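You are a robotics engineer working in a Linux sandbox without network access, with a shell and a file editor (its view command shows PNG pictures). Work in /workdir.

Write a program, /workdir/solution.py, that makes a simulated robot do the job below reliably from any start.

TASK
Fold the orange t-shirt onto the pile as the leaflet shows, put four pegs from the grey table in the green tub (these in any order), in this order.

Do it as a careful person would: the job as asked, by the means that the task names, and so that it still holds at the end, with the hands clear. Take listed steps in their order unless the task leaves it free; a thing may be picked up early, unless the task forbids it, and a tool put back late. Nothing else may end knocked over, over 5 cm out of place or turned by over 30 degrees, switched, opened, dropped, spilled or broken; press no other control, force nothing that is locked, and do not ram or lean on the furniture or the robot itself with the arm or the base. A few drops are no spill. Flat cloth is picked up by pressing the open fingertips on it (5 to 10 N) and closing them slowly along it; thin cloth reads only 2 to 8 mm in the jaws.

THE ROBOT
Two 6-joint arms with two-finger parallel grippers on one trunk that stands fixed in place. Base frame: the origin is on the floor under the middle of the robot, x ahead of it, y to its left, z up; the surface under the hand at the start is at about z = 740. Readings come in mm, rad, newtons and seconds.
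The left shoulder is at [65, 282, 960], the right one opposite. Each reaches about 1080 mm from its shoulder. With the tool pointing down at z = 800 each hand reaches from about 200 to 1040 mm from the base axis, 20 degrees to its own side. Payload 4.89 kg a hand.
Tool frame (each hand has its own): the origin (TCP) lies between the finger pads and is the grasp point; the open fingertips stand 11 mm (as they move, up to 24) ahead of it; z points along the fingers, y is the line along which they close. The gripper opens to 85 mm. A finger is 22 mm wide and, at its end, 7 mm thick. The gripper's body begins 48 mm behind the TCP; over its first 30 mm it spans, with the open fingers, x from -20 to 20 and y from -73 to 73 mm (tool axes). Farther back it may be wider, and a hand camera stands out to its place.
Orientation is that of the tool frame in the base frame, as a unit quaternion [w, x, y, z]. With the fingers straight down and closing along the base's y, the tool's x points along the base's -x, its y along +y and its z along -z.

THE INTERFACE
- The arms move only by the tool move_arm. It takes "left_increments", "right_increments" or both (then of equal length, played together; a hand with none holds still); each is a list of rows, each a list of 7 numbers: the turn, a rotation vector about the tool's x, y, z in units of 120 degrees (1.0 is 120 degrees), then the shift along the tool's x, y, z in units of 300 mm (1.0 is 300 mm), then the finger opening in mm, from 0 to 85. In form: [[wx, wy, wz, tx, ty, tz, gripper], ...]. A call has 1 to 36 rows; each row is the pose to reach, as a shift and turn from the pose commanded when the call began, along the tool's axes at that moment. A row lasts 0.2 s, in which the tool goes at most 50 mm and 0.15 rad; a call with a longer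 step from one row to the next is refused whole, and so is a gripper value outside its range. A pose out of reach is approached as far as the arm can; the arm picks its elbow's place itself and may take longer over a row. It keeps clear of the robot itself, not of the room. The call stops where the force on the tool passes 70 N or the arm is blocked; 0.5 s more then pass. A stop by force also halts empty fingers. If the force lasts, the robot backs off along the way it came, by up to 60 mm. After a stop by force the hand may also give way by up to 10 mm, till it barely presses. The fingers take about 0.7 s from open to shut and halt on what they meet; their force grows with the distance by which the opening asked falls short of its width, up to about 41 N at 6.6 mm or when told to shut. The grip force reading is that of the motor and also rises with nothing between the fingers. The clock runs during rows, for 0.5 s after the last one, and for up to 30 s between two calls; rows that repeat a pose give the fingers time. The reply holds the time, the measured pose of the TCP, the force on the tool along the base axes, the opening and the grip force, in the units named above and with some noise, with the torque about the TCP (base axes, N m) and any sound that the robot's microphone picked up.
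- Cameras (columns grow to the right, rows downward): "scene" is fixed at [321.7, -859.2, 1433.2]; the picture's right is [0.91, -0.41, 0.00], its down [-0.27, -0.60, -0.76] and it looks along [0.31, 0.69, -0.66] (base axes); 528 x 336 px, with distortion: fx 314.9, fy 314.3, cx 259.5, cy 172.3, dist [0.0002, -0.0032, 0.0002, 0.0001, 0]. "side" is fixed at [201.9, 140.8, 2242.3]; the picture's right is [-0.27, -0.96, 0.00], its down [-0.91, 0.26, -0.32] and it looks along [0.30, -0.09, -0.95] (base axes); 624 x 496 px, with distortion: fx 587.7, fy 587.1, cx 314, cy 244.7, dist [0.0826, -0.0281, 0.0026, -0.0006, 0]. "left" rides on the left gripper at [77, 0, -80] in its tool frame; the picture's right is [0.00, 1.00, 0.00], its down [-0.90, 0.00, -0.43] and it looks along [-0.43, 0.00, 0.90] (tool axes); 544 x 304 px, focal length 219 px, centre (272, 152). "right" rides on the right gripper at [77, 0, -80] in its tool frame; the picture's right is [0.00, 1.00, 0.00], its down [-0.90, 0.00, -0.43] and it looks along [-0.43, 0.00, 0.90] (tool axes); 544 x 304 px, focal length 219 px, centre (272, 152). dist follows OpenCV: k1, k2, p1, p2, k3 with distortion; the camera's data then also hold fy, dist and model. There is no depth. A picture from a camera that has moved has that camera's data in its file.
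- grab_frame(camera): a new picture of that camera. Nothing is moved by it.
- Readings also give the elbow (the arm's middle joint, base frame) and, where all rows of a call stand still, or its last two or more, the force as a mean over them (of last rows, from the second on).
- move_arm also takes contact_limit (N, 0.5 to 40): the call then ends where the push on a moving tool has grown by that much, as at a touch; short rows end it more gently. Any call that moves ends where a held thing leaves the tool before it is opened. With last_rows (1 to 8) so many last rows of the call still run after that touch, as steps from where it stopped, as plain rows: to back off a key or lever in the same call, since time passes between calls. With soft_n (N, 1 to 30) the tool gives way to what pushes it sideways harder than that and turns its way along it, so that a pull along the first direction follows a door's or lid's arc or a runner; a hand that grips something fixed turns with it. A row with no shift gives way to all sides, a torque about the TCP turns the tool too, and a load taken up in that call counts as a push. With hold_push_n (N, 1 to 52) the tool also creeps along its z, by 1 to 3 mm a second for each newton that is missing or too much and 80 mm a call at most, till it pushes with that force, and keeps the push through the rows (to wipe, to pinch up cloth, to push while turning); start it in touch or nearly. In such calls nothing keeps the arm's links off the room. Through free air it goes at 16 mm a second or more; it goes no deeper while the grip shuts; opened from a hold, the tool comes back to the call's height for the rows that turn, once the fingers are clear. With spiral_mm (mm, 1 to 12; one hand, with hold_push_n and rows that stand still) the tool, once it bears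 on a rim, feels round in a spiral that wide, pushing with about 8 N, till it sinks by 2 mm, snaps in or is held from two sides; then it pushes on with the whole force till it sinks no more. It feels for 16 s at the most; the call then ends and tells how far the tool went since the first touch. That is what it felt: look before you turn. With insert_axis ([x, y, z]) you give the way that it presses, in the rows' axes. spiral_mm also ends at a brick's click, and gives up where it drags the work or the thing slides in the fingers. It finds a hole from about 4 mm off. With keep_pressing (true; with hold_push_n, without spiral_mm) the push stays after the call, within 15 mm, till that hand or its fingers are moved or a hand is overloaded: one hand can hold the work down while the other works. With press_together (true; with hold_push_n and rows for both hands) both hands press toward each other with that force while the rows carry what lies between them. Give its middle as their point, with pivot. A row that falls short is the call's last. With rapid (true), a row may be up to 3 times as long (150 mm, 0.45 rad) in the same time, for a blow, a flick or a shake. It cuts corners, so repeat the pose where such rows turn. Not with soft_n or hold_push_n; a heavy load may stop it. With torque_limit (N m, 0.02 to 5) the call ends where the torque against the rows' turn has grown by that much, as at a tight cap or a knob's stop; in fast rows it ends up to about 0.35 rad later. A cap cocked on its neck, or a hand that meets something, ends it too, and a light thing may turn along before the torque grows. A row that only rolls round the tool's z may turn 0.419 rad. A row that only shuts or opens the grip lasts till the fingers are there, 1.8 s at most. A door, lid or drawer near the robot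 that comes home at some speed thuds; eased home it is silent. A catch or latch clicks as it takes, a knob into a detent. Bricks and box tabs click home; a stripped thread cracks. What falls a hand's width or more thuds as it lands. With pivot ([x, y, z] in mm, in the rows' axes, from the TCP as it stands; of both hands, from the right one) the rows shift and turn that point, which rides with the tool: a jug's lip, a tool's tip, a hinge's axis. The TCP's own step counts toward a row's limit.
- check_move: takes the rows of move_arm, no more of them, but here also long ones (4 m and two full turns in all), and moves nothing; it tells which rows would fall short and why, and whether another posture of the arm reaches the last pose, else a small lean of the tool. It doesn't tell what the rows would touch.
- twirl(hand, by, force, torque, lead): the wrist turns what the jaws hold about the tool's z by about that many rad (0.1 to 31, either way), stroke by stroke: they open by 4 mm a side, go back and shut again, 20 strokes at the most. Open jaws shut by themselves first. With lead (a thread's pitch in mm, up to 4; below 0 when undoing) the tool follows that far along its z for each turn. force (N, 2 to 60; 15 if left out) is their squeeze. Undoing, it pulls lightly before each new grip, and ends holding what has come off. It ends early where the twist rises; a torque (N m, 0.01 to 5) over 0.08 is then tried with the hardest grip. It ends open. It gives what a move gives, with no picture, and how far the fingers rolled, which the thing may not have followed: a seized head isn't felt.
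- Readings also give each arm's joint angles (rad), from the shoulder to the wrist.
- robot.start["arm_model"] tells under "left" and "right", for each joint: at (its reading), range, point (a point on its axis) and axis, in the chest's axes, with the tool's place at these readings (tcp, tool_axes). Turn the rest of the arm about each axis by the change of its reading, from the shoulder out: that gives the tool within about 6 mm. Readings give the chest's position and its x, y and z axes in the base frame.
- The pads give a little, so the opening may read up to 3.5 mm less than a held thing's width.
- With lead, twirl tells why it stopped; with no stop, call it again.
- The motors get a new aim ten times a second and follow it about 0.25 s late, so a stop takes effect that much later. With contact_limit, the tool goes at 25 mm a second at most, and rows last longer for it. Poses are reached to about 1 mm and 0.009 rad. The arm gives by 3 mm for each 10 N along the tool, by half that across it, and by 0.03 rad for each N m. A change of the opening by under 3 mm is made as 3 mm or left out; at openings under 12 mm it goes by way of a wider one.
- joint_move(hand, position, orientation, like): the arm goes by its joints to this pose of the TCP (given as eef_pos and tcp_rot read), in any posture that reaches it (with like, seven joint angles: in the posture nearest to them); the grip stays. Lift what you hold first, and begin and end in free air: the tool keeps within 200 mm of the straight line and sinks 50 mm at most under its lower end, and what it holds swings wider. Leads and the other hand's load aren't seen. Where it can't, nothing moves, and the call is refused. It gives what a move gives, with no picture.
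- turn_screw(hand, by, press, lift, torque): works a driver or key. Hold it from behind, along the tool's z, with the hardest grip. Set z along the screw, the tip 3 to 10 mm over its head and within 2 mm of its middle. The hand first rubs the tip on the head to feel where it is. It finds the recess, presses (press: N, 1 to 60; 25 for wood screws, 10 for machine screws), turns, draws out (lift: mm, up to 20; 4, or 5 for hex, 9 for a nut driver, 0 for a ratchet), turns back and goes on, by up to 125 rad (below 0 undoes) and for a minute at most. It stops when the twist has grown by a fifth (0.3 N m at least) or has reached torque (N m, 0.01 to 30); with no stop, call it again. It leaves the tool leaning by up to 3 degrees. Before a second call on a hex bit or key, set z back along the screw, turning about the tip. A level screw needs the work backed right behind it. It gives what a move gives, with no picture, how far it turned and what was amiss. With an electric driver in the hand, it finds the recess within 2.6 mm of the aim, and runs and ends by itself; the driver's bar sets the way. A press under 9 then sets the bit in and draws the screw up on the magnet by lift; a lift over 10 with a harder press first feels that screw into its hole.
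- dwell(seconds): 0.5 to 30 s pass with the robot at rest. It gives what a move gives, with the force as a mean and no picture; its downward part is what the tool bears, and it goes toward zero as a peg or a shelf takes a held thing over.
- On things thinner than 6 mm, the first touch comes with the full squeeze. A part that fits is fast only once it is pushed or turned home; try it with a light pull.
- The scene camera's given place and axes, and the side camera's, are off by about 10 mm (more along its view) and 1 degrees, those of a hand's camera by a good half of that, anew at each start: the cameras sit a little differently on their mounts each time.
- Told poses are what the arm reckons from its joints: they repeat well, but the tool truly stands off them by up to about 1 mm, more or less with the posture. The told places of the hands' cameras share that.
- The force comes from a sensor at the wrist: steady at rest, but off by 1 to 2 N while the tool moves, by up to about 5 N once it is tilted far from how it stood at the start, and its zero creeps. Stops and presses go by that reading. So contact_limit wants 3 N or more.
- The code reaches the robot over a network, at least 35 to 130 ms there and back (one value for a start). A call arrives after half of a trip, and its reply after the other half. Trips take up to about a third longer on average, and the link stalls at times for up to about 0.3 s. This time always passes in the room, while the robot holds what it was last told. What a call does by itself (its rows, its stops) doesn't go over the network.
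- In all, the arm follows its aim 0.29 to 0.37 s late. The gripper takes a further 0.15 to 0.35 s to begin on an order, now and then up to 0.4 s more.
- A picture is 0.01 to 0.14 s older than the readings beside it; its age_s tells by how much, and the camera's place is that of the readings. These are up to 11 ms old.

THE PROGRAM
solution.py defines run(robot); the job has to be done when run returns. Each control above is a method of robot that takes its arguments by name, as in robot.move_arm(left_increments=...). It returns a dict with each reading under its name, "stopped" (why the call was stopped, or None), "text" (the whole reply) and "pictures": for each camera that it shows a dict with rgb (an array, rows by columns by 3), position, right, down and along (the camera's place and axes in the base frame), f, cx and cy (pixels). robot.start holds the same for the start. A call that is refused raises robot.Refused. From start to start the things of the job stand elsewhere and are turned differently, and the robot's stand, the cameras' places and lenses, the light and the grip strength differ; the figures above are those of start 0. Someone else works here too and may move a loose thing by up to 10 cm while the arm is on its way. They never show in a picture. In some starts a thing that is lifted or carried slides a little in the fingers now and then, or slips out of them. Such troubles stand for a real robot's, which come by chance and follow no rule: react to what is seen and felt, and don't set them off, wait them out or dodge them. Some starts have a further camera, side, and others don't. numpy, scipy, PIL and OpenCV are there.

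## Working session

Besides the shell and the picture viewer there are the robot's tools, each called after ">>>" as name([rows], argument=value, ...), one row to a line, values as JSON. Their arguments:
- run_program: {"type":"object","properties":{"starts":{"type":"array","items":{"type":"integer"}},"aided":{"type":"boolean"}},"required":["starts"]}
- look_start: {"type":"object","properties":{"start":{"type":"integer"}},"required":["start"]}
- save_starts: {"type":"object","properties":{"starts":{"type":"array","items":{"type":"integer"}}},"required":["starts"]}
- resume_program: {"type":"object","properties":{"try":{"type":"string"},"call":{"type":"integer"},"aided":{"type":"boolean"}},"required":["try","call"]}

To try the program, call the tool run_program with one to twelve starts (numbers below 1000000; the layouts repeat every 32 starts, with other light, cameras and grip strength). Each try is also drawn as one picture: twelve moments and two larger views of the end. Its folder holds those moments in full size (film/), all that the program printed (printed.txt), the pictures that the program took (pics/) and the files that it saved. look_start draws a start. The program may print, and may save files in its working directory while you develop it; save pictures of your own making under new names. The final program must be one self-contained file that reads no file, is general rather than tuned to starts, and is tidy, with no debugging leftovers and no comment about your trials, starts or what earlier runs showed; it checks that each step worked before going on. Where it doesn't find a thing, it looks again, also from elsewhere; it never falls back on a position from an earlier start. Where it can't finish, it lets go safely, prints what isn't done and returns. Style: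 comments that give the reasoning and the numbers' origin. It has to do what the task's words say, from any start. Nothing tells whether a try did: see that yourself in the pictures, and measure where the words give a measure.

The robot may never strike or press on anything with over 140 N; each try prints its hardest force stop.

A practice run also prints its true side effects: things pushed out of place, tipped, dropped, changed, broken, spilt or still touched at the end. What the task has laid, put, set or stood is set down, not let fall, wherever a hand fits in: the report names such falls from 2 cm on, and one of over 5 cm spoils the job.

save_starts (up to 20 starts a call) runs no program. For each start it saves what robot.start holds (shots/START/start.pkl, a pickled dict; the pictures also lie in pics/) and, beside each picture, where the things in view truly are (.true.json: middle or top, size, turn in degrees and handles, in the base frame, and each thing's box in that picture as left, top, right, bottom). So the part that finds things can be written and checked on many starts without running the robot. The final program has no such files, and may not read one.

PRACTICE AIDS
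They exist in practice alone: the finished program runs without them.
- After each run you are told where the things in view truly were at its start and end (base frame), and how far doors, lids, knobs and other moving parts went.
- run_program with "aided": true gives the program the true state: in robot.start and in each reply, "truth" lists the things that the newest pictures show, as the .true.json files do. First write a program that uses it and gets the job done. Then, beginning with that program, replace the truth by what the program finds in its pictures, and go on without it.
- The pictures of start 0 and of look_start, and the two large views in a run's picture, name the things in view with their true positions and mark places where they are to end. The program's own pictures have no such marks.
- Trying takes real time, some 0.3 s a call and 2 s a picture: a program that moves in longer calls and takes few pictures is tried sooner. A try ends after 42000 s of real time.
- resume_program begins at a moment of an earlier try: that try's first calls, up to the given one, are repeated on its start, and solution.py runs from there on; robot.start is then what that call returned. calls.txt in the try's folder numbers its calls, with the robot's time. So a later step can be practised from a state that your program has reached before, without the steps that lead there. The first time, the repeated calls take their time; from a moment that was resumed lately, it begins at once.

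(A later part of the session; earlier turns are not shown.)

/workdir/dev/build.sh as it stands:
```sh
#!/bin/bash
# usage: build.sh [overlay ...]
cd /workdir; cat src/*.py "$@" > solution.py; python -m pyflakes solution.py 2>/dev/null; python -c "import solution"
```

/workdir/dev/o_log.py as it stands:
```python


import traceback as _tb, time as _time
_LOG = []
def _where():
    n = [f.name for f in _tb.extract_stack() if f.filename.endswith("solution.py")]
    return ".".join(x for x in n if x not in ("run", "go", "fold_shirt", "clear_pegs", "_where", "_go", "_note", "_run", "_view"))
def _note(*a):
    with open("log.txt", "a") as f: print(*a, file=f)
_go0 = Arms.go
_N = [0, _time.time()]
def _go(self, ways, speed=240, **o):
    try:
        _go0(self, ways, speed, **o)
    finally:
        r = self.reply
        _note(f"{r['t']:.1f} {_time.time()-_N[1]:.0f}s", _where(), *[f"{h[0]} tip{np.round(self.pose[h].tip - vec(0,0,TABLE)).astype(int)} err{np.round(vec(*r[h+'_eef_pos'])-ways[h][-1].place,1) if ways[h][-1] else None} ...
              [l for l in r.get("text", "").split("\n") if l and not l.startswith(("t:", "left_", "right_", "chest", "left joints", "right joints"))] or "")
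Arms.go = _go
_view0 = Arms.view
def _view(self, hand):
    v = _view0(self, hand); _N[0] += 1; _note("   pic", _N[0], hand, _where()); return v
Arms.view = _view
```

```bash
cd /workdir; cat src/a_base.py src/b_see.py
```

```text
"""Fold the orange t-shirt onto the pile as the leaflet shows, then put the pegs in the tub.

Lengths are in mm and angles in degrees. Every place is measured in pictures just before it is
used; the constants are sizes of the robot and of the things, not places.
"""
from collections import namedtuple
from itertools import product

import cv2
import numpy as np
from scipy.optimize import least_squares
from scipy.spatial import cKDTree
from scipy.spatial.distance import cdist
from scipy.spatial.transform import Rotation

HANDS = ("left", "right")
SIDE = {"left": 1, "right": -1}
TABLE = 740.0
UP = np.array([0.0, 0.0, 1.0])


class Trouble(Exception):
    """A step did not work out."""


# ------------------------------------------------------------------------------------ geometry

def vec(*values):
    return np.array(values, float)


def unit(v):
    return v / np.linalg.norm(v)


def turn(axis, degrees):
    return Rotation.from_rotvec(unit(axis) * np.radians(degrees)).as_matrix()


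def heading(v):
    return np.degrees(np.arctan2(v[1], v[0]))


def level(point, z):
    """The point moved up or down to z above the table."""
    return vec(point[0], point[1], TABLE + z)


class Frame:
    """A place on the table with a direction: a runs along u, b to the left, z up from the top."""

    def __init__(self, origin, yaw):
        self.origin, self.yaw = level(origin, 0), yaw
        self.axes = turn(UP, yaw)
        self.u, self.v = self.axes[:, 0], self.axes[:, 1]

    def at(self, a, b, z=0.0):
        return self.origin + np.stack(np.broadcast_arrays(a, b, z), -1) @ self.axes.T

    def local(self, points):
        return (points - self.origin) @ self.axes

    def moved(self, a=0.0, b=0.0, yaw=0.0):
        return Frame(self.at(a, b), (self.yaw + yaw + 180) % 360 - 180)


def outline_of(right, left=None):
    """A counter-clockwise outline from its halves, each listed as (a, |b|) with rising a."""
    return np.array([(a, -b) for a, b in right] + (left or right)[::-1], float)


def rim_points(outline, step):
    """Points about `step` apart along an outline, and the outward normals there."""
    points, normals = [], []
    for p, q in zip(outline, np.roll(outline, -1, axis=0)):
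        count = int(round(np.linalg.norm(q - p) / step))
        for k in range(count):
            points.append(p + (q - p) * (k + 0.5) / count)
            normals.append(unit(q - p)[::-1] * (1, -1))
    return np.array(points), np.array(normals)


def depth_in(outline, frame, points):
    """How far each point lies within the outline placed at `frame` (below 0: outside)."""
    shape = outline.astype("f")
    return np.array([cv2.pointPolygonTest(shape, (float(a), float(b)), True)
                     for a, b, _ in frame.local(points)])


def block(outline, frame, height):
    """Points on the sides and the top of an upright thing with this outline."""
    rim = rim_points(outline, 8)[0]
    return np.vstack([frame.at(*rim.T, z) for z in np.linspace(0, height, int(height / 8) + 1)]
                     + [frame.at(*rim.T * share, height) for share in (0.25, 0.5, 0.75)])


# -------------------------------------------------------------------------------------- things
# Sizes as measured in pictures from above. The shirt's a runs from the back of the neck to the
# hem. After the collar come shoulder, upper sleeve, its tip, end of the cuff, armpit and hem.

SHIRT_LENGTH, SHIRT_HALF, COLLAR_TIP = 433, 166, -15
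PILE_LENGTH, PILE_HALF, PILE_TOP = 229, 94.5, 42
COLLAR = [(0, 0), (-3, 30), (COLLAR_TIP, 53), (-3, 66)]
SLEEVE_TIP, CUFF_END = (92, 260), (187, 204)
OPEN_SIDE = COLLAR + [(24, 135), (51, 190), SLEEVE_TIP, CUFF_END, (171, SHIRT_HALF),
                      (SHIRT_LENGTH, SHIRT_HALF)]
FOLDED_SIDE = COLLAR + [(8, PILE_HALF), (SHIRT_LENGTH, PILE_HALF)]
SHIRT, STRIP = outline_of(OPEN_SIDE), outline_of(FOLDED_SIDE)
PACKET = outline_of(FOLDED_SIDE[:-1] + [(PILE_LENGTH + COLLAR_TIP, PILE_HALF)])
# The others lie about their middles. The pile's a runs toward its collar, and its outline is
# that of the top shirt's rounded rim, 8 mm under the top.
PILE = outline_of([(-109, 0), (-108, 40), (-104, 76), (-90, 85), (-20, 88), (86, 88), (97, 64),
                   (106, 50), (97.5, 28), (95, 0)])
TUB, TUB_TOP = outline_of([(-85.5, 56), (-71, 70.5), (71, 70.5), (85.5, 56)]), 55
PEG, PEG_TOP = outline_of([(-53.5, 8), (53.5, 8)]), 16
# The leaflet's face leans back by 27 degrees; a row of orange drawings runs across it.
LEAFLET_HALF, LEAFLET_TOP, LEAFLET_DEPTH, LEAFLET_SLOPE, DRAWINGS = 210, 265, 193, 0.51, 165


# -------------------------------------------------------------------------------------- seeing

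CAMERA = vec(77, 0, -80)
CAMERA_AXES = np.array([[0, 1, 0], [-0.903, 0, -0.43], [-0.43, 0, 0.903]]).T


def fingertip(opening):
    """How far the fingertips stand ahead of the TCP: 11 mm open, 24 mm shut, on an arc."""
    return np.sqrt(57.15 ** 2 - (opening / 2 - 5.5) ** 2) - 32.55


class View:
    """One picture. A hand's camera comes with that hand's opening, as the fingers hide a part."""

    def __init__(self, picture, opening=None, mount=np.zeros(6)):
        self.picture, self.opening = picture, opening
        self.remount(mount)
        rgb = cv2.GaussianBlur(np.asarray(picture["rgb"], np.float32), (0, 0), 0.6) + 6
        # The grey table fills much of every picture and tells the camera's colour cast.
        tint = rgb / rgb.mean(2, keepdims=True)
        grey = (np.abs(tint - 1).max(2) < 0.13) & (rgb.mean(2) > 70)
        table = np.median(rgb[grey], 0) if grey.mean() > 0.03 else vec(140, 140, 140)
        rgb *= (table.mean() / table).astype("f")
        r, g, b = np.moveaxis(rgb / (rgb.mean(2, keepdims=True) + 10), 2, 0)
        # Each score is about 1 on its thing and about 0 on the table.
        self.score = {"orange": (r - g) / 0.47,
                      "blue": np.minimum(b - g, g - r) / 0.24,
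                      "green": np.minimum(g - r, g - b) / 0.42,
                      "wood": np.minimum((r - b) / 0.40, (g - b) / 0.22),
                      "dark": 1 - rgb.max(2) / np.float32(table.mean())}

    def remount(self, mount):
        """Corrects the told camera place by a turn vector (rad) and a shift in its own axes."""
        told = np.array([self.picture[k] for k in ("right", "down", "along")], float).T
        self.axes = told @ Rotation.from_rotvec(mount[:3]).as_matrix()
        self.place = vec(*self.picture["position"]) + told @ mount[3:]
        self.tool_axes = told @ CAMERA_AXES.T
        self.tcp = vec(*self.picture["position"]) - self.tool_axes @ CAMERA

    def pixels(self, points):
        p = self.picture
        x, y, z = np.moveaxis((points - self.place) @ self.axes, -1, 0)
        x, y = np.where(z > 1, (x, y) / np.maximum(z, 1), 9.0).clip(-2, 2)
        if p.get("dist") is not None:
            k1, k2, p1, p2, k3 = p["dist"]
            r = x * x + y * y
            x, y = (x * k + 2 * p1 * x * y + p2 * (r + 2 * x * x),
                    y * k + 2 * p2 * x * y + p1 * (r + 2 * y * y))
        return p["f"] * x + p["cx"] - 0.5, (p.get("fy") or p["f"]) * y + p["cy"] - 0.5

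    def sample(self, colour, points):
        """The colour's score at points (rows, columns, 3); NaN where the camera can't see."""
        u, v = self.pixels(points)
        value = cv2.remap(self.score[colour], u.astype("f"), v.astype("f"), cv2.INTER_LINEAR,
                          borderMode=cv2.BORDER_CONSTANT, borderValue=np.nan)
        if self.opening is not None:
            # Where the line of sight passes the level of the fingertips, the fingers (22 mm wide)
            # and their links hide what lies outside the opening; 7 mm are allowed for the mount.
            eye = (self.place - self.tcp) @ self.tool_axes
            ray = (points - self.place) @ self.tool_axes
            hit = eye + ray * ((fingertip(self.opening) - eye[2]) / np.maximum(ray[..., 2:], 1))
            value[(hit[..., 0] < 11 + 7) & (np.abs(hit[..., 1]) > self.opening / 2 - 7)] = np.nan
        return value


def seen(views, colour, points):
    """The least score among the views: what stands high is cut down to its footprint."""
    return np.fmin.reduce([view.sample(colour, points) for view in views])


def edges(views, colour, points, normals, span):
    """How far along each normal (within `span`) the colour ends; NaN where that isn't seen."""
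    steps = np.arange(-span, span + 1.0)
    value = seen(views, colour, points[:, None] + normals[:, None] * steps[:, None])
    found = np.full(len(points), np.nan)
    for i, row in enumerate(value):
        ends = np.flatnonzero((row[:-1] >= 0.5) & (row[1:] < 0.5))
        if len(ends):
            k = ends[-1]
            found[i] = steps[k] + (row[k] - 0.5) / (row[k] - row[k + 1])
    return found


def edge_offset(views, point, out, span):
    """How far along `out` the shirt's edge is from `point`, over a finger's width; else NaN."""
    points = point + np.cross(UP, out) * np.linspace(-10, 10, 9)[:, None]
    off = edges(views, "orange", points, np.tile(out, (9, 1)), span)
    return np.nanmedian(off) if np.isfinite(off).sum() >= 3 else np.nan


def patches(views, colour, z, step):
    """The patches of a colour at height z over all that the arms reach, largest first, each as
    the list of its grid points. Specks under 3 square cm are left out."""
    def spread(x, y, step):
        return Frame((0, 0), 0).at(np.arange(*x, step)[:, None], np.arange(*y, step), z)

    coarse = spread((150, 1250), (-1000, 1000), 5)
    coarse = coarse[seen(views, colour, coarse) > 0.5]
    if not len(coarse):
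        return []
    grid = spread(*np.c_[coarse.min(0) - 15, coarse.max(0) + 15][:2], step)
    mask = (seen(views, colour, grid) > 0.5).astype(np.uint8)
    found = []
    for contour in cv2.findContours(mask, cv2.RETR_EXTERNAL, cv2.CHAIN_APPROX_SIMPLE)[0]:
        if cv2.contourArea(contour) * step ** 2 > 300:
            found.append(grid[cv2.drawContours(mask * 0, [contour], -1, 1, -1) > 0])
    return sorted(found, key=len, reverse=True)


def outline_offsets(views, colour, outline, frame, z, span):
    """Rim points of the outline at `frame`, their normals, and how far off the seen edge is."""
    rim, normal = rim_points(outline, 12)
    points, normals = frame.at(*rim.T, z), normal @ frame.axes[:, :2].T
    return points, normals, edges(views, colour, points, normals, span)


def fit_outline(views, colour, outline, frame, z):
    """Moves `frame` onto the seen edges. Also gives the share of the rim that fits to 8 mm."""
    for span in (40, 20, 12):
        points, normals, off = outline_offsets(views, colour, outline, frame, z, span)
        ok = np.isfinite(off)
        if ok.sum() < 12:
            return frame, 0.0
        lever = np.cross(points - frame.origin, normals)[:, 2] * np.pi / 180
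        effect = np.c_[normals @ frame.u, normals @ frame.v, lever][ok]
        fit = least_squares(lambda x: effect @ x - off[ok], np.zeros(3), loss="soft_l1", f_scale=2)
        frame = frame.moved(*fit.x)
    return frame, np.sum(np.abs(fit.fun) < 8) / len(off)


def find_outline(views, colour, outline, z):
    """Looks for a known outline, turned every way, on the patches of about its size. Gives the
    frame that fits best and the share of the rim that fits."""
    moments = cv2.moments(outline.astype("f"))
    area, middle = moments["m00"], moments["m10"] / moments["m00"]
    found = [patch for patch in patches(views, colour, z, 3) if 0.4 < len(patch) * 9 / area < 2]
    best, least = (None, 0.0), np.inf
    for patch, yaw in product(found, range(-180, 180, 45)):
        start = Frame(patch.mean(0), yaw).moved(-middle)
        frame, share = fit_outline(views, colour, outline, start, z)
        off = outline_offsets(views, colour, outline, frame, z, 12)[2]
        misfit = np.nan_to_num(np.abs(off), nan=12).mean()
        if misfit < least:
            best, least = (frame, share), misfit
    return best


def find_pegs(view):
    """Frames of the wooden sticks of a peg's size that show whole in this view."""
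    pegs = []
    for patch in patches([view], "wood", PEG_TOP / 2, 1.5):
        spread = np.linalg.eigh(np.cov(patch.T))[1]
        frame = Frame(patch.mean(0), heading(spread[:, -1]))
        along = frame.local(patch)[:, 0]
        length = np.ptp(along)
        # Seen from aslant a peg looks larger.
        if 92 < length < 130 and 7 < len(patch) * 1.5 ** 2 / length < 28:
            frame = frame.moved((along.max() + along.min()) / 2)
            # The shirt is redder than wood. A strip of floor shows only next to dark things.
            wood, orange = (view.sample(colour, patch[None]).mean() for colour in ("wood", "orange"))
            beside = frame.at(np.arange(-40, 41, 5), vec(-20, 20)[:, None])
            if orange < 0.6 * wood and np.mean(view.sample("dark", beside) > 0.6) < 0.2:
                pegs.append(frame)
    return pegs


def find_leaflet(views, behind):
    """Frame at the middle of the leaflet's foot, from the row of drawings beyond `behind`."""
    row = [patch for patch in patches(views, "orange", DRAWINGS, 2)
           if behind.local(patch)[:, 0].min() > 0]
    if len(row) < 4:
        return None
    middles = np.array([patch.mean(0) for patch in row])
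    frame = Frame(middles.mean(0), -np.degrees(np.arctan(np.polyfit(*middles.T[1::-1], 1)[0])))
    across = frame.local(middles)[:, 1]
    return frame.moved(-DRAWINGS * LEAFLET_SLOPE - 12, (across.max() + across.min()) / 2)


def calibrate(shots, frame):
    """Finds how each hand's camera sits on its mount, from (hand, view) pairs of the spread shirt.

    The told places are off by some 5 mm and half a degree, too much for pinching an edge. The
    outline must come to lie at one place in all views, whose heights and turns differ.
    """
    x = np.zeros(15)
    for span in (30, 12, 8):
        rays = []
        for hand, view in shots:
            points, normals, off = outline_offsets([view], "orange", SHIRT, frame, 1.5, span)
            ok = np.isfinite(off)
            sight = (points[ok] + normals[ok] * off[ok, None] - view.place) @ view.axes
            rays.append((hand, view, sight, frame.local(points[ok]), normals[ok] @ frame.axes))

        def misses(x):
            moved, out = frame.moved(*x[:3]), [x[3:] / np.tile(np.repeat([0.01, 5], 3), 2)]
            for hand, view, sight, rim, normal in rays:
                view.remount(x[3:9] if hand == "left" else x[9:])
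                ray = sight @ view.axes.T
                hit = view.place + ray * (TABLE + 1.5 - view.place[2]) / ray[:, 2:]
                out.append(np.sum((moved.local(hit) - rim) * normal, 1) / 1.5)
            return np.concatenate(out)

        x = least_squares(misses, x, loss="soft_l1", x_scale="jac").x
        misses(x)
        frame, x[:3] = frame.moved(*x[:3]), 0
    return frame, {"left": x[3:9], "right": x[9:]}
```

```bash
cd /workdir; cat src/c_arms.py src/d_place.py
```

```text
# ---------------------------------------------------------------------------------------- arms

class Pose(namedtuple("Pose", "place axes opening")):
    """Place of the TCP, tool axes (as columns) and the opening asked."""

    @property
    def tip(self):
        return self.place + self.axes[:, 2] * fingertip(self.opening)


def pose_at(tip, axes, opening=0.0):
    return Pose(tip - axes[:, 2] * fingertip(opening), axes, opening)


def upright(hand, closing, lean=0.0):
    """Tool axes with the fingers down, closing along `closing`; the wrist leans that way by `lean`.

    The camera goes toward the robot and the hand's own side, away from the other hand; this also
    keeps the last joint within its range.
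    """
    y = closing if np.cross(UP, closing) @ vec(-1, 0.6 * SIDE[hand], 0) > 0 else -closing
    return turn(np.cross(UP, closing), lean) @ np.c_[np.cross(UP, y), y, -UP]


def shoulder(hand):
    return vec(60, 420 * SIDE[hand], 960)


def arm_plane(hand, pose):
    """The wrist's middle, the point before it that the arm has to reach, and the directions
    ahead and to the left of the arm's upright plane. The lengths are those of `arm_model`."""
    wrist = pose.place - 242 * pose.axes[:, 2]
    way = wrist - shoulder(hand)
    aside = np.degrees(np.arcsin(134 / max(134, np.hypot(*way[:2]))))
    ahead, left, _ = turn(UP, heading(way) + SIDE[hand] * aside).T
    return wrist, wrist - 100 * unit(np.cross(pose.axes[:, 2], left)), ahead, left


def spare_reach(hand, pose):
    """How far the arm is from being stretched out (817 mm) or folded onto itself (165 mm), less
    a margin. It also has to stay 90 mm ahead of its first axis, or that would have to whirl."""
    _, knuckle, ahead, _ = arm_plane(hand, pose)
    out, up = (knuckle - shoulder(hand)) @ np.c_[ahead, UP]
    return min(802 - np.hypot(out, up), np.hypot(out, up) - 172, out - 90)


def tilt(pose):
    return np.degrees(np.arccos(min(1, -pose.axes[2, 2])))


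def arm_shape(hand, pose):
    """The arm as rows of balls: their middles and radii."""
    wrist, knuckle, ahead, left = arm_plane(hand, pose)
    base, out, (x, y, z) = shoulder(hand), SIDE[hand] * left, pose.axes.T
    far, high = (knuckle - base) @ np.c_[ahead, UP]
    span = np.clip(np.hypot(far, high), 40, 816)
    rise = np.arctan2(high, far) + np.arccos((425 ** 2 + span ** 2 - 392 ** 2) / (850 * span))
    elbow, tcp = base + 425 * (ahead * np.cos(rise) + UP * np.sin(rise)), pose.place
    links = [(base - 138 * out, elbow - 138 * out, 56), (elbow - 150 * out, elbow - 20 * out, 60),
             (elbow - 7 * out, knuckle + 127 * out, 42), (knuckle + 142 * out, knuckle, 44),
             (knuckle, wrist, 44), (wrist - 15 * z, tcp - 100 * z, 44),
             (tcp - 80 * z, tcp - 85 * z + 77 * x, 24)]
    for s in (y, -y):
        pad = s * (pose.opening / 2 + 3)
        links += [(pose.tip + pad - 8 * z, tcp + pad - 20 * z, 9),
                  (tcp + pad + 6 * s - 28 * z, tcp + 50 * s - 68 * z, 16)]
    starts, ends, radii = (np.array(column) for column in zip(*links))
    middles = starts + (ends - starts) * np.linspace(0, 1, 10)[:, None, None]
    return middles.reshape(-1, 3), np.tile(radii, 10)


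def gap(poses):
    """The least distance between the two arms; the robot itself doesn't mind it."""
    (p, r), (q, s) = (arm_shape(hand, poses[hand]) for hand in HANDS)
    return (cdist(p, q) - r[:, None] - s).min()


def clearance(room, hand, pose):
    """The least distance between an arm and the points of `room`; 40 mm if it is more."""
    middles, radii = arm_shape(hand, pose)
    return min(40, (room.query(middles, distance_upper_bound=100)[0] - radii).min())


def eased(goals, others):
    """The goals (hand: pose), leaned about their fingertips as little as it takes to be within
    reach and to keep the arms 15 mm apart. A hand without a goal stays as it is in `others`."""

    def leaned(x):
        leans = Rotation.from_rotvec(np.c_[x.reshape(-1, 2), np.zeros(len(goals))], degrees=True)
        return {hand: pose_at(pose.tip, lean @ pose.axes, pose.opening)
                for (hand, pose), lean in zip(goals.items(), leans.as_matrix())}

    def faults(x):
        poses = leaned(x)
        margins = [spare_reach(*item) for item in poses.items()]
        return np.r_[x / 10, np.minimum(0, margins + [0.3 * (gap({**others, **poses}) - 15)])]

    # The search starts from the poses as asked or from upright ones, whichever is less amiss.
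    righted = np.concatenate([np.degrees(np.cross(UP, pose.axes[:, 2]))[:2] for pose in goals.values()])
    x = min(0 * righted, righted, key=lambda x: np.linalg.norm(faults(x)))
    return leaned(least_squares(faults, x, max_nfev=40).x) if faults(x).any() else goals


def steps(start, ways, speed=240, ease=True):
    """Rows (hand: pose) that lead the hands from `start` through their ways' poses together."""
    rows = []
    for poses in zip(*ways.values()):
        goals = eased(dict(zip(ways, poses)), start) if ease else dict(zip(ways, poses))
        legs = {hand: (start[hand], goal, Rotation.from_matrix(start[hand].axes.T @ goal.axes))
                for hand, goal in goals.items()}
        # A row lasts 0.2 s and may turn by 0.15 rad.
        count = int(1 + max(max(np.linalg.norm(q.place - p.place) / (0.2 * speed),
                                twist.magnitude() / 0.147) for p, q, twist in legs.values()))
        for f in np.arange(1, count + 1) / count:
            rows.append({hand: Pose(p.place + (q.place - p.place) * f,
                                    p.axes @ Rotation.from_rotvec(twist.as_rotvec() * f).as_matrix(),
                                    p.opening + (q.opening - p.opening) * f)
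                         for hand, (p, q, twist) in legs.items()})
        start = {**start, **goals}
    return rows


class Arms:
    """Moves the hands by poses in the base frame and takes their cameras' pictures."""

    def __init__(self, robot):
        self.robot, self.reply = robot, robot.start
        self.pose = {hand: self.measured(hand, 85.0) for hand in HANDS}
        self.mounts = {hand: np.zeros(6) for hand in HANDS}

    def measured(self, hand, opening):
        w, x, y, z = self.reply[hand + "_tcp_rot"]
        axes = Rotation.from_quat([x, y, z, w]).as_matrix()
        return Pose(vec(*self.reply[hand + "_eef_pos"]), axes, opening)

    def width(self, hand):
        return self.reply[hand + "_grip_width"]

    def increment(self, hand, pose):
        place, axes, _ = self.pose[hand]
        twist = Rotation.from_matrix(axes.T @ pose.axes).as_rotvec() / np.radians(120)
        return np.r_[twist, (pose.place - place) @ axes / 300, np.clip(pose.opening, 0, 85)].tolist()

    def go(self, ways, speed=240, ease=True, **options):
        """Leads each hand through its list of poses. Only a call that feels may end elsewhere."""
        feels = "hold_push_n" in options or "contact_limit" in options
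        rows = steps(self.pose, ways, speed, ease)
        for part in np.array_split(rows, -(-len(rows) // 36)):
            self.reply = self.robot.move_arm(**options, **{
                hand + "_increments": [self.increment(hand, row[hand]) for row in part]
                for hand in ways})
            self.pose.update(part[-1])
            now = {hand: self.measured(hand, self.pose[hand].opening) for hand in ways}
            short = any(np.linalg.norm(now[h].place - self.pose[h].place) > 10 for h in ways)
            if feels or short or self.reply["stopped"]:
                self.pose.update(now)
                if not feels:
                    raise Trouble(f"a move ended early ({self.reply['stopped'] or 'fell short'})")

    def view(self, hand):
        """A picture from a hand that rests in free air. What it read there is where it was told
        to be, so this also mends the reckoning after a touch."""
        self.pose[hand] = self.pose[hand]._replace(place=vec(*self.reply[hand + "_eef_pos"]))
        picture = self.robot.grab_frame(camera=hand)["pictures"][hand]
        return View(picture, min(self.width(hand), 85), self.mounts[hand])

    def travel(self, goals, room, height, vias=()):
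        """Takes hands to their goals with the fingertips at least `height` above the table.

        Of the ways tried (hands together or in turn, straight or by one of `vias`, low or over
        everything) it takes the shortest that keeps clear of the other arm and of `room`.
        """

        def way(hand, z, via):
            start, goal = self.pose[hand], goals[hand]
            first, last = (level(pose.tip, max(z, pose.tip[2] - TABLE)) for pose in (start, goal))
            middle = (first + last) / 2 if via is None else level(via, z)
            half = Rotation.from_matrix([start.axes, goal.axes]).mean().as_matrix()
            return [pose_at(first, start.axes, start.opening), pose_at(middle, half, goal.opening),
                    pose_at(last, goal.axes, goal.opening), goal]

        def rate(plan, limit):
            poses, cost, closest = self.pose, 0, np.inf
            for ways in plan:
                for row in steps(poses, ways):
                    poses = {**poses, **row}
                    margin = min(gap(poses) + 10, *(clearance(room, *item) for item in row.items()),
                                 *(10 * (spare_reach(*item) + 5) for item in row.items()))
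                    cost, closest = cost + 1 + max(0, 20 - margin), min(closest, margin)
                    if cost >= limit:
                        return np.inf, closest
            return cost, closest

        goals, best, least, closest = eased(goals, self.pose), None, np.inf, -np.inf
        for z, via in product((height, LEAFLET_TOP + 50), (None, *vias)):
            together = {hand: way(hand, z, via) for hand in goals}
            in_turn = [{hand: together[hand]} for hand in goals]
            for plan in [[together], in_turn, in_turn[::-1]][:2 * len(goals) - 1]:
                if closest < 20:
                    cost, margin = rate(plan, least)
                    if cost < least:
                        best, least, closest = plan, cost, margin
        if closest < -15:
            raise Trouble("no free way for the arm")
        for ways in best:
            self.go(ways)


# ----------------------------------------------------------------------------------- workplace

class Workplace:
    """The arms, and where the things were last seen."""

    def __init__(self, robot):
        self.robot, self.arms = robot, Arms(robot)
        # `front` is at the middle of the shirt's near edge, with u away from the robot.
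        self.front = self.shirt = self.pile = self.tub = self.leaflet = None
        self.pegs, self.pile_top = [], PILE_TOP

    def room(self, *more, pegs=True):
        """All that the arms must keep off, as a tree of points."""
        parts = [vec(0, 0, 0), *more] + [block(PEG, peg, PEG_TOP) for peg in self.pegs if pegs]
        if self.pile:
            parts.append(block(PILE * 1.08, self.pile, self.pile_top))
        if self.tub:
            parts.append(block(TUB, self.tub, TUB_TOP))
        if self.leaflet:
            b, z = np.mgrid[-LEAFLET_HALF:LEAFLET_HALF:43j, 0:LEAFLET_TOP:28j].reshape(2, -1)
            back = LEAFLET_DEPTH + (LEAFLET_SLOPE - LEAFLET_DEPTH / LEAFLET_TOP) * z
            parts += [self.leaflet.at(LEAFLET_SLOPE * z, b, z), self.leaflet.at(back, b, z)]
            # A screen stands behind the table: nothing is known to be free past the last thing.
            last = max(np.vstack(parts)[:, 0].max(), *(peg.origin[0] for peg in self.pegs), 0)
            parts.append(Frame((last + 15, 0), 0).at(0, *np.mgrid[-999:999:20, 0:700:20].reshape(2, -1)))
        return cKDTree(np.vstack(parts))

    def travel(self, goals, height=110):
        self.arms.travel(goals, self.room(), height)

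    def look(self, frame, *places, hands=HANDS):
        """Pictures from the camera places (a, b, z, yaw) in `frame`, which the right hand mirrors.

        The hands tilt back by 12 degrees, so that the cameras look more nearly straight down.
        """
        views = []
        for a, b, z, yaw in places:
            goals = {}
            for hand in hands:
                axes = turn(UP, frame.yaw + SIDE[hand] * yaw) @ turn(vec(0, 1, 0), 180 + 12)
                tcp = frame.at(a, SIDE[hand] * b, z) - axes @ CAMERA
                goals[hand] = Pose(tcp, axes, 85)
            self.travel(goals)
            views += [self.arms.view(hand) for hand in hands]
        return views

    def find_shirt(self):
        """Finds the spread shirt, and sets the hands' cameras right by it."""
        views = [View(picture, 85 if camera in HANDS else None)
                 for camera, picture in self.robot.start["pictures"].items()]
        for _ in range(3):
            found = [patch for view in views for patch in patches([view], "orange", 1.5, 3)]
            middle = max(found, key=len).mean(0) if found else vec(600, 0, TABLE)
            views = self.look(Frame(middle, 0), (-90, 200, 480, 0))
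            shirt, share = find_outline(views, "orange", SHIRT, 1.5)
            if share > 0.45:
                break
        else:
            raise Trouble("no spread orange t-shirt is to be seen")
        self.front = shirt.moved(SHIRT_LENGTH, 0, 180)
        if abs(self.front.yaw) > 45:
            raise Trouble("the shirt's hem is not toward the robot")
        views = self.look(self.front, (130, 200, 480, 0), (200, 240, 340, -90), (30, 170, 260, -45))
        self.shirt, self.arms.mounts = calibrate(list(zip(HANDS * 3, views)), shirt)
        self.front = self.shirt.moved(SHIRT_LENGTH, 0, 180)

    def look_round(self, shift=0):
        """Finds pile, tub, leaflet and pegs. With `shift` the cameras stand elsewhere."""
        places = [(80, 420), (290, 420), (500, 420), (400, 140)]
        views = self.look(self.front, *[(a - shift, b - shift, 470, 0) for a, b in places])
        pile, share = find_outline(views[:4], "blue", PILE, PILE_TOP - 8)
        self.pile = pile if share > 0.5 else self.pile
        tub, share = find_outline(views, "green", TUB, TUB_TOP)
        self.tub = tub if share > 0.5 else self.tub
        self.leaflet = find_leaflet(views[-2:], self.front.moved(SHIRT_LENGTH)) or self.leaflet
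        # Of each peg the sighting from the nearest camera is kept.
        sightings = [(np.linalg.norm(peg.origin - view.place), peg)
                     for view in views for peg in find_pegs(view)]
        self.pegs = []
        for _, peg in sorted(sightings, key=lambda sighting: sighting[0]):
            in_tub = self.tub and depth_in(TUB, self.tub, peg.origin[None])[0] > 0
            if not in_tub and all(np.linalg.norm(peg.origin - p.origin) > 18 for p in self.pegs):
                self.pegs.append(peg)

    def find_things(self):
        for shift in (0, 60, -40):
            self.look_round(shift)
            if self.pile and self.tub and self.leaflet:
                return
        raise Trouble("the pile, the green tub or the leaflet is not to be seen")

    def see_shirt(self, outline, z):
        """Fits an outline to the shirt, from elsewhere if need be. Gives the views."""
        middle = outline[:, 0].max() / 2
        for place in ((middle - 90, 170, 200 + 1.3 * middle, 0), (middle - 130, 200, 480, -20)):
            views = self.look(self.shirt, place)
            frame, share = fit_outline(views, "orange", outline, self.shirt, z)
            if share > 0.6:
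                self.shirt = frame
                return views
        raise Trouble("the shirt has not the shape that it should have now")

    def let_go(self):
        """Lowers what a hand still holds till it touches, opens, and draws the hands up."""
        arms = self.arms
        for hand in HANDS:
            pose = arms.pose[hand]
            if pose.opening < 1.5 < arms.width(hand):
                low = pose_at(level(pose.tip, 3), pose.axes)
                arms.go({hand: [low]}, contact_limit=5)
            pose = arms.pose[hand]._replace(opening=max(pose.opening, 30))
            high = level(pose.tip, max(150, pose.tip[2] - TABLE))
            arms.go({hand: [pose] * 3 + [pose_at(high, pose.axes, pose.opening)]})
```

```bash
cd /workdir; cat src/e_shirt.py
```

```text
# --------------------------------------------------------------------------------------- shirt

# A place on the cloth's edge, and the level direction that leads off the cloth there.
Spot = namedtuple("Spot", "point out")
# A pinch: the inner finger stands `depth` within the edge, and the outer one, set just outside,
# sweeps the edge up to it. The thicker the cloth, the more the hand leans to the outer finger,
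# which has to reach the table. `least` is the width that tells cloth from empty jaws.
Pinch = namedtuple("Pinch", "depth opening lean least")
SHEET, LAYERS, BUNDLE = Pinch(28, 32, 3, 1.5), Pinch(28, 34, 5, 2.0), Pinch(30, 42, 12, 4.0)


def pinch_poses(spots, pinch):
    """The poses from which the pinches start, with the lowest corner 1 mm above the table.

    Where reach or the other arm calls for a lean, it goes mostly about the line of closing, as
    both fingers then still touch. A lean that lifts the outer finger counts most.
    """
    leans = sorted(product(range(-28, 29, 2), range(-15, 9)),
                   key=lambda x: np.hypot(x[0], max(1.5 * x[1], -3 * x[1])))
    poses = {}
    for hand, (point, out) in spots.items():
        for aside, more in leans:
            axes = turn(out, aside) @ upright(hand, out, pinch.lean + more)
            corner = 11 * abs(axes[2, 0]) + (pinch.opening / 2 + 7) * abs(axes[2, 1])
            tip = level(point + out * (pinch.opening / 2 - pinch.depth), corner + 1)
            poses[hand] = pose = pose_at(tip, axes, pinch.opening)
            if (min(spare_reach(hand, pose), spare_reach(hand, closing(pose, out, 0))) > 0
                    and (len(poses) == 1 or gap(poses) > 15)):
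                break
        else:
            raise Trouble("the shirt's edge is out of reach")
    return poses


def closing(pose, out, opening):
    """The pose at a smaller opening, with the inner finger where it was and the lower one too."""
    y, half = outward(pose, out), (pose.opening - opening) / 2
    return pose_at(pose.tip - half * vec(y[0], y[1], abs(y[2])), pose.axes, opening)


def backed(pose, distance):
    return pose._replace(place=pose.place - distance * pose.axes[:, 2])


def take_hold(work, spots, pinch, z=1.5, find_edge=HANDS):
    """Pinches the cloth at each hand's spot, whose edge lies z high. Gives the points held."""
    arms, held = work.arms, {}
    for attempt in range(4):
        todo = {hand: spot for hand, spot in spots.items() if hand not in held}
        down = pinch_poses(todo, pinch)
        work.travel({hand: backed(pose, 55) for hand, pose in down.items()}, 55 if attempt else 90)
        for hand, (point, out) in todo.items():
            view = arms.view(hand)
            if hand in find_edge:
                off = edge_offset([view], level(point, z), out, 25)
                if np.isnan(off):
                    raise Trouble("the shirt's edge is not where it was")
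                # After a miss the fingers take a little more, then a little less.
                todo[hand] = Spot(point + out * (off + (0, -3, 3, -6)[attempt]), out)
        down = pinch_poses(todo, pinch)
        arms.go({hand: [backed(pose, 30), backed(pose, 8), pose] for hand, pose in down.items()},
                ease=False)
        openings = pinch.opening * np.r_[1, 1, np.linspace(1, 0, 9)[1:], 0, 0]
        arms.go({hand: [closing(pose, todo[hand].out, opening) for opening in openings]
                 for hand, pose in down.items()}, ease=False, hold_push_n=7)
        held.update({hand: spot.point - spot.out * pinch.depth for hand, spot in todo.items()
                     if arms.width(hand) >= pinch.least})
        if len(held) == len(spots):
            return held
        release(work, {hand: spot.out for hand, spot in todo.items() if hand not in held})
    raise Trouble("the cloth won't be pinched")


def outward(pose, out):
    return pose.axes[:, 1] * np.sign(pose.axes[:, 1] @ out)


def release(work, outs, opening=36):
    """Lets the cloth go: the finger on its side stays put while the other one opens, then the
    hand rises off the edge and rights itself."""
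    ways = {}
    for hand, out in outs.items():
        pose = work.arms.pose[hand]
        y = outward(pose, out)
        shift, slant = (y + 2 * UP * max(0, -y[2])) * opening / 2, np.degrees(np.arcsin(-y[2]))
        ways[hand] = [Pose(pose.place + shift * f, pose.axes, opening) for f in (0.1, 0.3, 0.6, 1)]
        for z in (8, 18, 30, 45, 60, 75, 90):
            axes = turn(np.cross(UP, out), -np.clip(slant, 0, 0.22 * z)) @ pose.axes
            ways[hand].append(pose_at(pose.tip + shift + UP * z + out * min(z, 25), axes, opening))
    work.arms.go(ways)


def slide_off(work, out, opening=30):
    """Lets the thick fold go: both hands open and draw out level, so as not to lift its top."""
    ways = {}
    for hand in HANDS:
        pose = work.arms.pose[hand]
        y = outward(pose, out)
        shift = (y + 1.4 * UP * max(0, -y[2])) * opening / 2
        ways[hand] = [Pose(pose.place + shift * f, pose.axes, opening) for f in (0.1, 0.3, 0.6, 1)]
        for run, z in ((8, 2), (15, 2), (23, 2), (30, 2), (38, 2), (44, 10), (50, 40), (50, 80)):
            ways[hand].append(pose_at(pose.tip + shift + out * run + UP * z, pose.axes, opening))
    work.arms.go(ways)


def landing_shift(work):
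    """How far to the left to lay the turned shirt, whose sleeves then come between pile and tub.
    It leaves the most room round the shirt, up to the 40 mm that a hand needs."""
    things = work.room().data
    things = things[things[:, 2] == TABLE]

    def room_left(b):
        return min(40, -depth_in(SHIRT, work.front.moved(-8, b), things).max()) - 0.05 * abs(b)

    return max(range(-80, 81, 5), key=room_left)


def turn_face_down(work):
    """Step 1. The shirt is lifted by its hem till it hangs free, swung toward the robot, and
    drawn out again over its front, which pulls it smooth."""
    front, shift, spots = work.front, landing_shift(work), {}
    for hand, side in SIDE.items():
        # Close to its shoulder a hand has to lean outward, and then takes the corner's other edge.
        spots[hand] = Spot(front.at(0, side * (SHIRT_HALF - 13)), -front.u)
        if spare_reach(hand, pose_at(spots[hand].point, upright(hand, front.u))) < -50:
            spots[hand] = Spot(front.at(20, side * SHIRT_HALF), side * front.v)
    held = take_hold(work, spots, SHEET)

    def carry(*path, **options):
        ways = {hand: [] for hand in HANDS}
        for (a, z, lean, share), hand in product(path, HANDS):
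            inset, b, _ = front.local(held[hand])
            axes = turn(front.v, lean) @ upright(hand, spots[hand].out)
            ways[hand].append(pose_at(front.at(a - inset, b + shift * share, z), axes))
        work.arms.go(ways, **options)

    # The swing is brisk, so that the sleeves fly out instead of being trodden under.
    carry((193, 200, 0, 0), (358, 370, 0, 0.5), (358, 475, 0, 1))
    carry((8, 475, 0, 1), (228, 230, 0, 1), speed=640, rapid=True)
    carry((228, 230, 0, 1), (390, 35, 15, 1), (430, 6, 20, 1))
    release(work, {hand: spot.out if abs(spot.out @ front.u) < 0.5 else front.u
                   for hand, spot in spots.items()})
    work.shirt = front.moved(-8, shift)
    views = work.see_shirt(SHIRT, 1.5)
    # The chest print is not orange, so plain cloth there is the back.
    chest = work.shirt.at(np.arange(100, 280, 4)[:, None], np.arange(-60, 60, 4), 2)
    if np.mean(seen(views, "orange", chest) < 0.5) > 0.06:
        raise Trouble("the shirt does not lie face down")
    return views


def cuff_spot(work, views, side, hand):
    """Where to pinch a sleeve, and whether that is on its edge: near the cuff's tip if there is
    room for the hand, else farther down the cuff, else farther in on the sleeve."""
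    tip, end = (work.shirt.at(a, side * b, 1.5) for a, b in (SLEEVE_TIP, CUFF_END))
    down, room = unit(end - tip), work.room()
    out = np.cross(UP, down) * side
    tip -= down * np.nan_to_num(edge_offset(views, tip - 30 * out, -down, 30))
    tip += out * np.nan_to_num(edge_offset(views, tip + 30 * down, out, 30))
    for inset, along in product((0, 20, 40, 60), (13, 30, 50, 70)):
        spot = Spot(tip + down * along - out * inset, out)
        if clearance(room, hand, pinch_poses({hand: spot}, SHEET)[hand]) > 0:
            return spot, inset == 0
    raise Trouble("no room for a hand at the sleeve")


def flap_way(shirt, side, hand, held, out):
    """The arc on which a held point goes over the fold line, and `out` as it ends up.

    The arc is flatter than a half circle, lest the shirt be lifted. The hand turns with the edge
    and leans by 40 degrees to lay it down. The fold's bend takes up some 9 mm of cloth.
    """
    a, b, _ = shirt.local(held)
    line = PILE_HALF + 4.5
    radius, swing = side * b - line, 2 * side * np.degrees(np.arcsin(out @ shirt.u))
    laid = out - 2 * shirt.v * (out @ shirt.v)
    way = []
    for f in np.linspace(0, 1, 11)[1:]:
        tip = shirt.at(a, side * (line + radius * np.cos(np.pi * f)),
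                       2 + 0.8 * radius * np.sin(np.pi * f) + 11 * f)
        axes = turn(np.cross(UP, laid), 40 * f) @ turn(UP, swing * f) @ upright(hand, out)
        way.append(pose_at(tip, axes))
    return way, laid


def fold_side(work, views, side, outline):
    """Steps 2 and 3: the hand of that side takes the flank near the hem, the other the sleeve."""
    shirt = work.shirt
    flank = Spot(shirt.at(SHIRT_LENGTH - 58, side * SHIRT_HALF, 1.5), side * shirt.v)
    flank = flank._replace(point=flank.point + flank.out * np.nan_to_num(edge_offset(views, *flank, 30)))

    far, near = HANDS[::side]
    cuff, on_edge = cuff_spot(work, views, side, near)
    spots = {near: cuff, far: flank}
    held = take_hold(work, spots, SHEET, find_edge=HANDS if on_edge else [far])
    arcs = {hand: flap_way(shirt, side, hand, held[hand], spots[hand].out) for hand in HANDS}
    work.arms.go({hand: way for hand, (way, _) in arcs.items()}, speed=200)
    release(work, {hand: laid for hand, (_, laid) in arcs.items()})
    return work.see_shirt(outline, 4)


def end_spots(work, views, a, b, z):
    """Two spots, b to either side of the middle, on the shirt's far edge near `a`."""
    spots, u = {}, work.shirt.u
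    for hand, side in SIDE.items():
        point = work.shirt.at(a, side * b, z)
        spots[hand] = Spot(point + u * np.nan_to_num(edge_offset(views, point, u, 30)), u)
    return spots


def fold_hem(work, views):
    """Step 4, first half: the hem goes up to the collar."""
    shirt = work.shirt
    held = take_hold(work, end_spots(work, views, SHIRT_LENGTH, 68, 4), LAYERS, 4)
    ways = {hand: [] for hand in HANDS}
    for f, hand in product(np.linspace(0, 1, 13)[1:], HANDS):
        # The bend takes up cloth: the fold's outside comes 7 mm short of the arc's middle.
        a, b, _ = shirt.local(held[hand])
        middle = PILE_LENGTH + COLLAR_TIP + 7 + 3
        tip = shirt.at(middle + (a - middle) * np.cos(np.pi * f), b,
                       2 + 0.7 * (a - middle) * np.sin(np.pi * f) + 14 * f)
        ways[hand].append(pose_at(tip, upright(hand, shirt.u, -35 * f)))
    work.arms.go(ways, speed=220)
    release(work, {hand: -shirt.u for hand in HANDS})
    return work.see_shirt(PACKET, 10)


def see_pile(work):
    for place in ((-70, 0, 340, 0), (-110, -60, 480, 0)):
        views = work.look(work.pile, place, hands=["right" if work.pile.origin[1] < 0 else "left"])
        pile, share = find_outline(views, "blue", PILE, PILE_TOP - 8)
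        if share > 0.7:
            work.pile = pile
            return
    raise Trouble("the pile is not to be seen")


def lay_on_pile(work, views):
    """Steps 4 and 5. Lifted by its fold the packet hangs collar down, its front away from the
    robot. The collar is set down past the pile's far edge and drawn on, and the fold is laid
    toward the robot: that turns the packet over and leaves it taut."""
    shirt, length = work.shirt, PILE_LENGTH + COLLAR_TIP
    spots = end_spots(work, views, length, 70, 8)
    see_pile(work)
    held = take_hold(work, spots, BUNDLE, 8)
    grips = {hand: shirt.local(held[hand]) for hand in HANDS}

    def over(hand, frame, a, z, lean=0):
        return pose_at(frame.at(a, grips[hand][1], z), upright(hand, frame.u, lean))

    def reachable(frame, a):
        poses = eased({hand: over(hand, frame, a, PILE_TOP + 220) for hand in HANDS}, {})
        return all(spare_reach(*item) > -2 and tilt(item[1]) < 55 for item in poses.items())

    nearer = unit(level(shoulder("left"), 0) - work.pile.origin)
    for short, far in product(range(0, 150, 10), (165, 150, 135)):
        pile = Frame(work.pile.origin + short * nearer, work.pile.yaw)
        if reachable(pile, far):
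            break
    else:
        raise Trouble("the pile is out of reach")
    lift = ((170, 40, 12), (130, 130, 8), (60, 200, 0), (50, 280, 0))
    work.arms.go({hand: [over(hand, shirt, *step) for step in lift] for hand in HANDS}, speed=200)
    ways = {}
    for hand in HANDS:
        # The packet's middle is to come over the pile's middle.
        end = (length + COLLAR_TIP) / 2 - grips[hand][0] - 1
        lay = ((far, 280), (far, PILE_TOP + 180), (60, PILE_TOP + 125),
               (end + 48, PILE_TOP + 55), (end, PILE_TOP + 12))
        ways[hand] = [over(hand, pile, *step) for step in lay]
    work.arms.go(ways, speed=200)
    slide_off(work, -pile.u)
    work.pile_top = PILE_TOP + 35


def misfit_on_pile(work):
    """How far the shirt's near, far, right and left edges stand out over the pile's."""
    hand = "right" if work.pile.origin[1] < 0 else "left"
    views = work.look(work.pile, (-70, 0, 400, 0), hands=[hand])
    found = [work.pile.local(patch) for patch in patches(views, "orange", PILE_TOP + 12, 1.5)]
    found = [points for points in found if np.abs(points.mean(0)[:2]).max() < PILE_HALF]
    if not found:
        raise Trouble("the shirt does not lie on the pile")
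    a, b, _ = found[0].T
    return vec(-a.min(), a.max(), -b.min(), b.max()) - np.repeat([PILE_LENGTH / 2, PILE_HALF], 2)


def fold_shirt(work):
    views = turn_face_down(work)
    views = fold_side(work, views, 1, outline_of(OPEN_SIDE, FOLDED_SIDE))
    views = fold_side(work, views, -1, STRIP)
    lay_on_pile(work, fold_hem(work, views))
    misfit = misfit_on_pile(work)
    print("The shirt's edges (near, far, right, left) are off the pile's by", misfit.round(), "mm.")
```

```bash
cd /workdir; cat src/f_pegs.py
```

```text
# ---------------------------------------------------------------------------------------- pegs

# Places in the tub as (a, b, turn, height): two side by side on its floor, with room for a
# finger between them, and two across those. Farther out the knuckles would meet the rim.
TUB_PLACES = ((0, 16, 0, 3), (0, -16, 0, 3), (20, 0, 45, 19), (-20, 0, 45, 19))
PEG_OPENING = 40


def peg_grasp(work, hand, peg):
    """The most upright pose at the peg that the arm reaches and that has room; None if none has.

    A lean along the peg costs little. A lean across it lifts one finger and counts double.
    """
    others = [block(PEG, p, PEG_TOP) for p in work.pegs if np.linalg.norm(p.origin - peg.origin) > 12]
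    room, best, least = work.room(*others, pegs=False), None, np.inf
    for along, across, a in product(range(-45, 46, 5), range(-25, 26, 5), (0, 15, -15)):
        cost = abs(along) + 2 * abs(across) + 0.5 * abs(a)
        axes = turn(peg.v, along) @ upright(hand, peg.v, across)
        pose = pose_at(peg.at(a, 0, 2 + 11 * abs(axes[2, 0]) + 14 * abs(axes[2, 1])), axes, PEG_OPENING)
        if cost < least and spare_reach(hand, pose) > 4:
            margin = clearance(room, hand, pose)
            cost += 3 * max(0, 15 - margin)
            if margin > 0 and cost < least:
                best, least = pose, cost
    return best


def pick_peg(work, hand, peg):
    """Takes a peg and lifts it. Gives the pose of the grasp and the peg's frame."""
    arms = work.arms
    for _ in range(3):
        # From close above, the peg is measured again, till it is where the hand was bound for.
        grasp = peg_grasp(work, hand, peg)
        if grasp is None:
            raise Trouble("a peg can't be reached")
        work.travel({hand: backed(grasp, 70)._replace(opening=60)})
        expected, found = peg.origin, find_pegs(arms.view(hand))
        peg = min(found, key=lambda p: np.linalg.norm(p.origin - expected), default=None)
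        if peg is None or np.linalg.norm(peg.origin - expected) > 120:
            raise Trouble("a peg is not where it was")
        work.pegs = [peg] + [p for p in work.pegs if np.linalg.norm(p.origin - expected) > 12]
        if np.linalg.norm(peg.origin - expected) < 12:
            break
    grasp = peg_grasp(work, hand, peg)
    if grasp is None:
        raise Trouble("a peg can't be reached")
    arms.go({hand: [backed(grasp, 22)] * 2})
    arms.go({hand: [grasp]}, contact_limit=8)
    arms.go({hand: [arms.pose[hand]._replace(opening=0.0)] * 4})
    if not 9 < arms.width(hand) < 20:
        raise Trouble("the fingers missed a peg")
    grasp = arms.pose[hand]
    work.pegs.remove(peg)
    arms.go({hand: [backed(grasp, 45)]}, speed=150)
    return grasp, peg


def holding(hand, grasp, peg, place, z):
    """The pose that has the peg at `place` and z higher than it lay, by a turn about the upright."""
    poses = []
    for yaw in (place.yaw - peg.yaw, place.yaw - peg.yaw + 180):
        spin = turn(UP, yaw)
        poses.append(pose_at(place.origin + spin @ (grasp.tip - peg.origin) + UP * z, spin @ grasp.axes))
    return max(poses, key=lambda pose: pose.axes[:, 0] @ vec(-1, 0.6 * SIDE[hand], 0))


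def carry_peg(work, hand, goal):
    """Carries low, and round the pile: a peg that slips then falls on the table, and not far."""
    vias = [work.front.at(a, b) for a, b in product((60, 220, 380), range(-600, 601, 150))]
    work.arms.travel({hand: goal}, work.room(block(PILE * 1.2, work.pile, 130)), 80, vias)
    if work.arms.width(hand) < 9:
        raise Trouble("a peg slipped from the fingers")


def set_down(work, hand, pose):
    """Lowers the peg till it touches, at most 6 mm past `pose`, and lets it go there. If it
    touches over 25 mm too early it is on the tub's rim, and is kept."""
    arms = work.arms
    arms.go({hand: [pose._replace(place=pose.place - 6 * UP)]}, contact_limit=4)
    if arms.pose[hand].place[2] > pose.place[2] + 25:
        return False
    down = arms.pose[hand]._replace(opening=26.0)
    arms.go({hand: [down] * 4 + [pose_at(level(down.tip, 110), down.axes, 26.0)]}, speed=150)
    return True


def pass_on(work, hand, peg):
    """Lays a peg on the free place where the shirt was, within easy reach of both hands."""
    grasp, peg = pick_peg(work, hand, peg)
    room = work.room()
    places = [Frame(work.front.at(a, b), peg.yaw + yaw)
              for a, b, yaw in product((120, 200, 280), (-100, 0, 100), range(0, 180, 45))]

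    def fit(place):
        pose = holding(hand, grasp, peg, place, 25)
        straight = [pose_at(place.origin, upright(h, place.v)) for h in HANDS]
        return (min(clearance(room, hand, pose), spare_reach(hand, pose),
                    *(spare_reach(h, p) for h, p in zip(HANDS, straight))) - 0.1 * tilt(pose))

    place = max(places, key=fit)
    carry_peg(work, hand, holding(hand, grasp, peg, place, 15))
    if not set_down(work, hand, holding(hand, grasp, peg, place, 0)):
        raise Trouble("something lies where a peg was to be set down")
    work.pegs.append(place)
    stand_by(work, hand)
    return place


def stand_by(work, hand):
    axes = upright(hand, work.front.v)
    work.travel({hand: pose_at(work.front.at(150, SIDE[hand] * 380, 220), axes, 60)})


def put_in_tub(work, hand, peg, slot):
    grasp, peg = pick_peg(work, hand, peg)
    a, b, yaw, z = slot
    for _ in range(4):
        # The tub is measured from above the place; if it has moved, the hand follows it.
        expected = work.tub
        carry_peg(work, hand, holding(hand, grasp, peg, expected.moved(a, b, yaw), 85))
        work.tub, share = fit_outline([work.arms.view(hand)], "green", TUB, expected, TUB_TOP)
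        if share < 0.35:
            work.tub = expected
            above = work.front.moved(*work.front.local(expected.origin)[:2]).at(-40, 0, 300)
            carry_peg(work, hand, pose_at(above, upright(hand, work.front.v)))
            tub, share = find_outline([work.arms.view(hand)], "green", TUB, TUB_TOP)
            work.tub = tub if share > 0.4 else expected
        elif np.linalg.norm(work.tub.origin - expected.origin) < 15:
            place = work.tub.moved(a, b, yaw)
            work.arms.go({hand: [holding(hand, grasp, peg, place, TUB_TOP + 12)]})
            if set_down(work, hand, holding(hand, grasp, peg, place, z)):
                return
    raise Trouble("a peg can't be set down in the tub")


def move_peg(work, peg, slot):
    """The hand next to the tub puts the peg in. A peg that this hand can't take upright is first
    passed on, since a leaning hand doesn't fit into the tub."""
    filler = min(HANDS, key=lambda hand: np.linalg.norm(shoulder(hand) - work.tub.origin))
    grasps = {hand: peg_grasp(work, hand, peg) for hand in HANDS}
    leans = {hand: np.inf if grasp is None else tilt(grasp) for hand, grasp in grasps.items()}
    if leans[filler] > 8:
        hand = min(HANDS, key=leans.get)
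        if hand != filler:
            stand_by(work, filler)
        peg = pass_on(work, hand, peg)
    put_in_tub(work, filler, peg, slot)


def clear_pegs(work):
    """Puts the pegs in the tub; gives how many went in. After a trouble it looks round anew."""
    count = 0
    for shift in (0, 60, 0, -40, 0, 60, 0, -40):
        work.look_round(shift)
        if count >= 4 and not work.pegs:
            break
        try:
            for hand in HANDS:
                stand_by(work, hand)
            while work.pegs:
                peg = min(work.pegs, key=lambda p: np.linalg.norm(p.origin - work.tub.origin))
                move_peg(work, peg, TUB_PLACES[min(count, 3)])
                count += 1
        except Trouble as trouble:
            print(f"Looking again, because {trouble}.")
            work.let_go()
    return count


def run(robot):
    work, left = Workplace(robot), "The shirt is not on the pile and the pegs are not in the tub"
    try:
        work.find_shirt()
        work.find_things()
        fold_shirt(work)
        left = "Not all pegs are in the tub"
        count = clear_pegs(work)
        if count < 4 or work.pegs:
            raise Trouble(f"{count} went in and {len(work.pegs)} lie on the table")
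        print("The shirt is on the pile and the pegs are in the tub.")
    except (Trouble, robot.Refused) as trouble:
        print(f"{left}: {trouble}.")
        try:
            work.let_go()
        except (Trouble, robot.Refused) as trouble:
            print(f"The hands could not be drawn clear: {trouble}.")
```

```bash
cd /workdir; dev/build.sh dev/o_log.py
```

```text
(no output)
```

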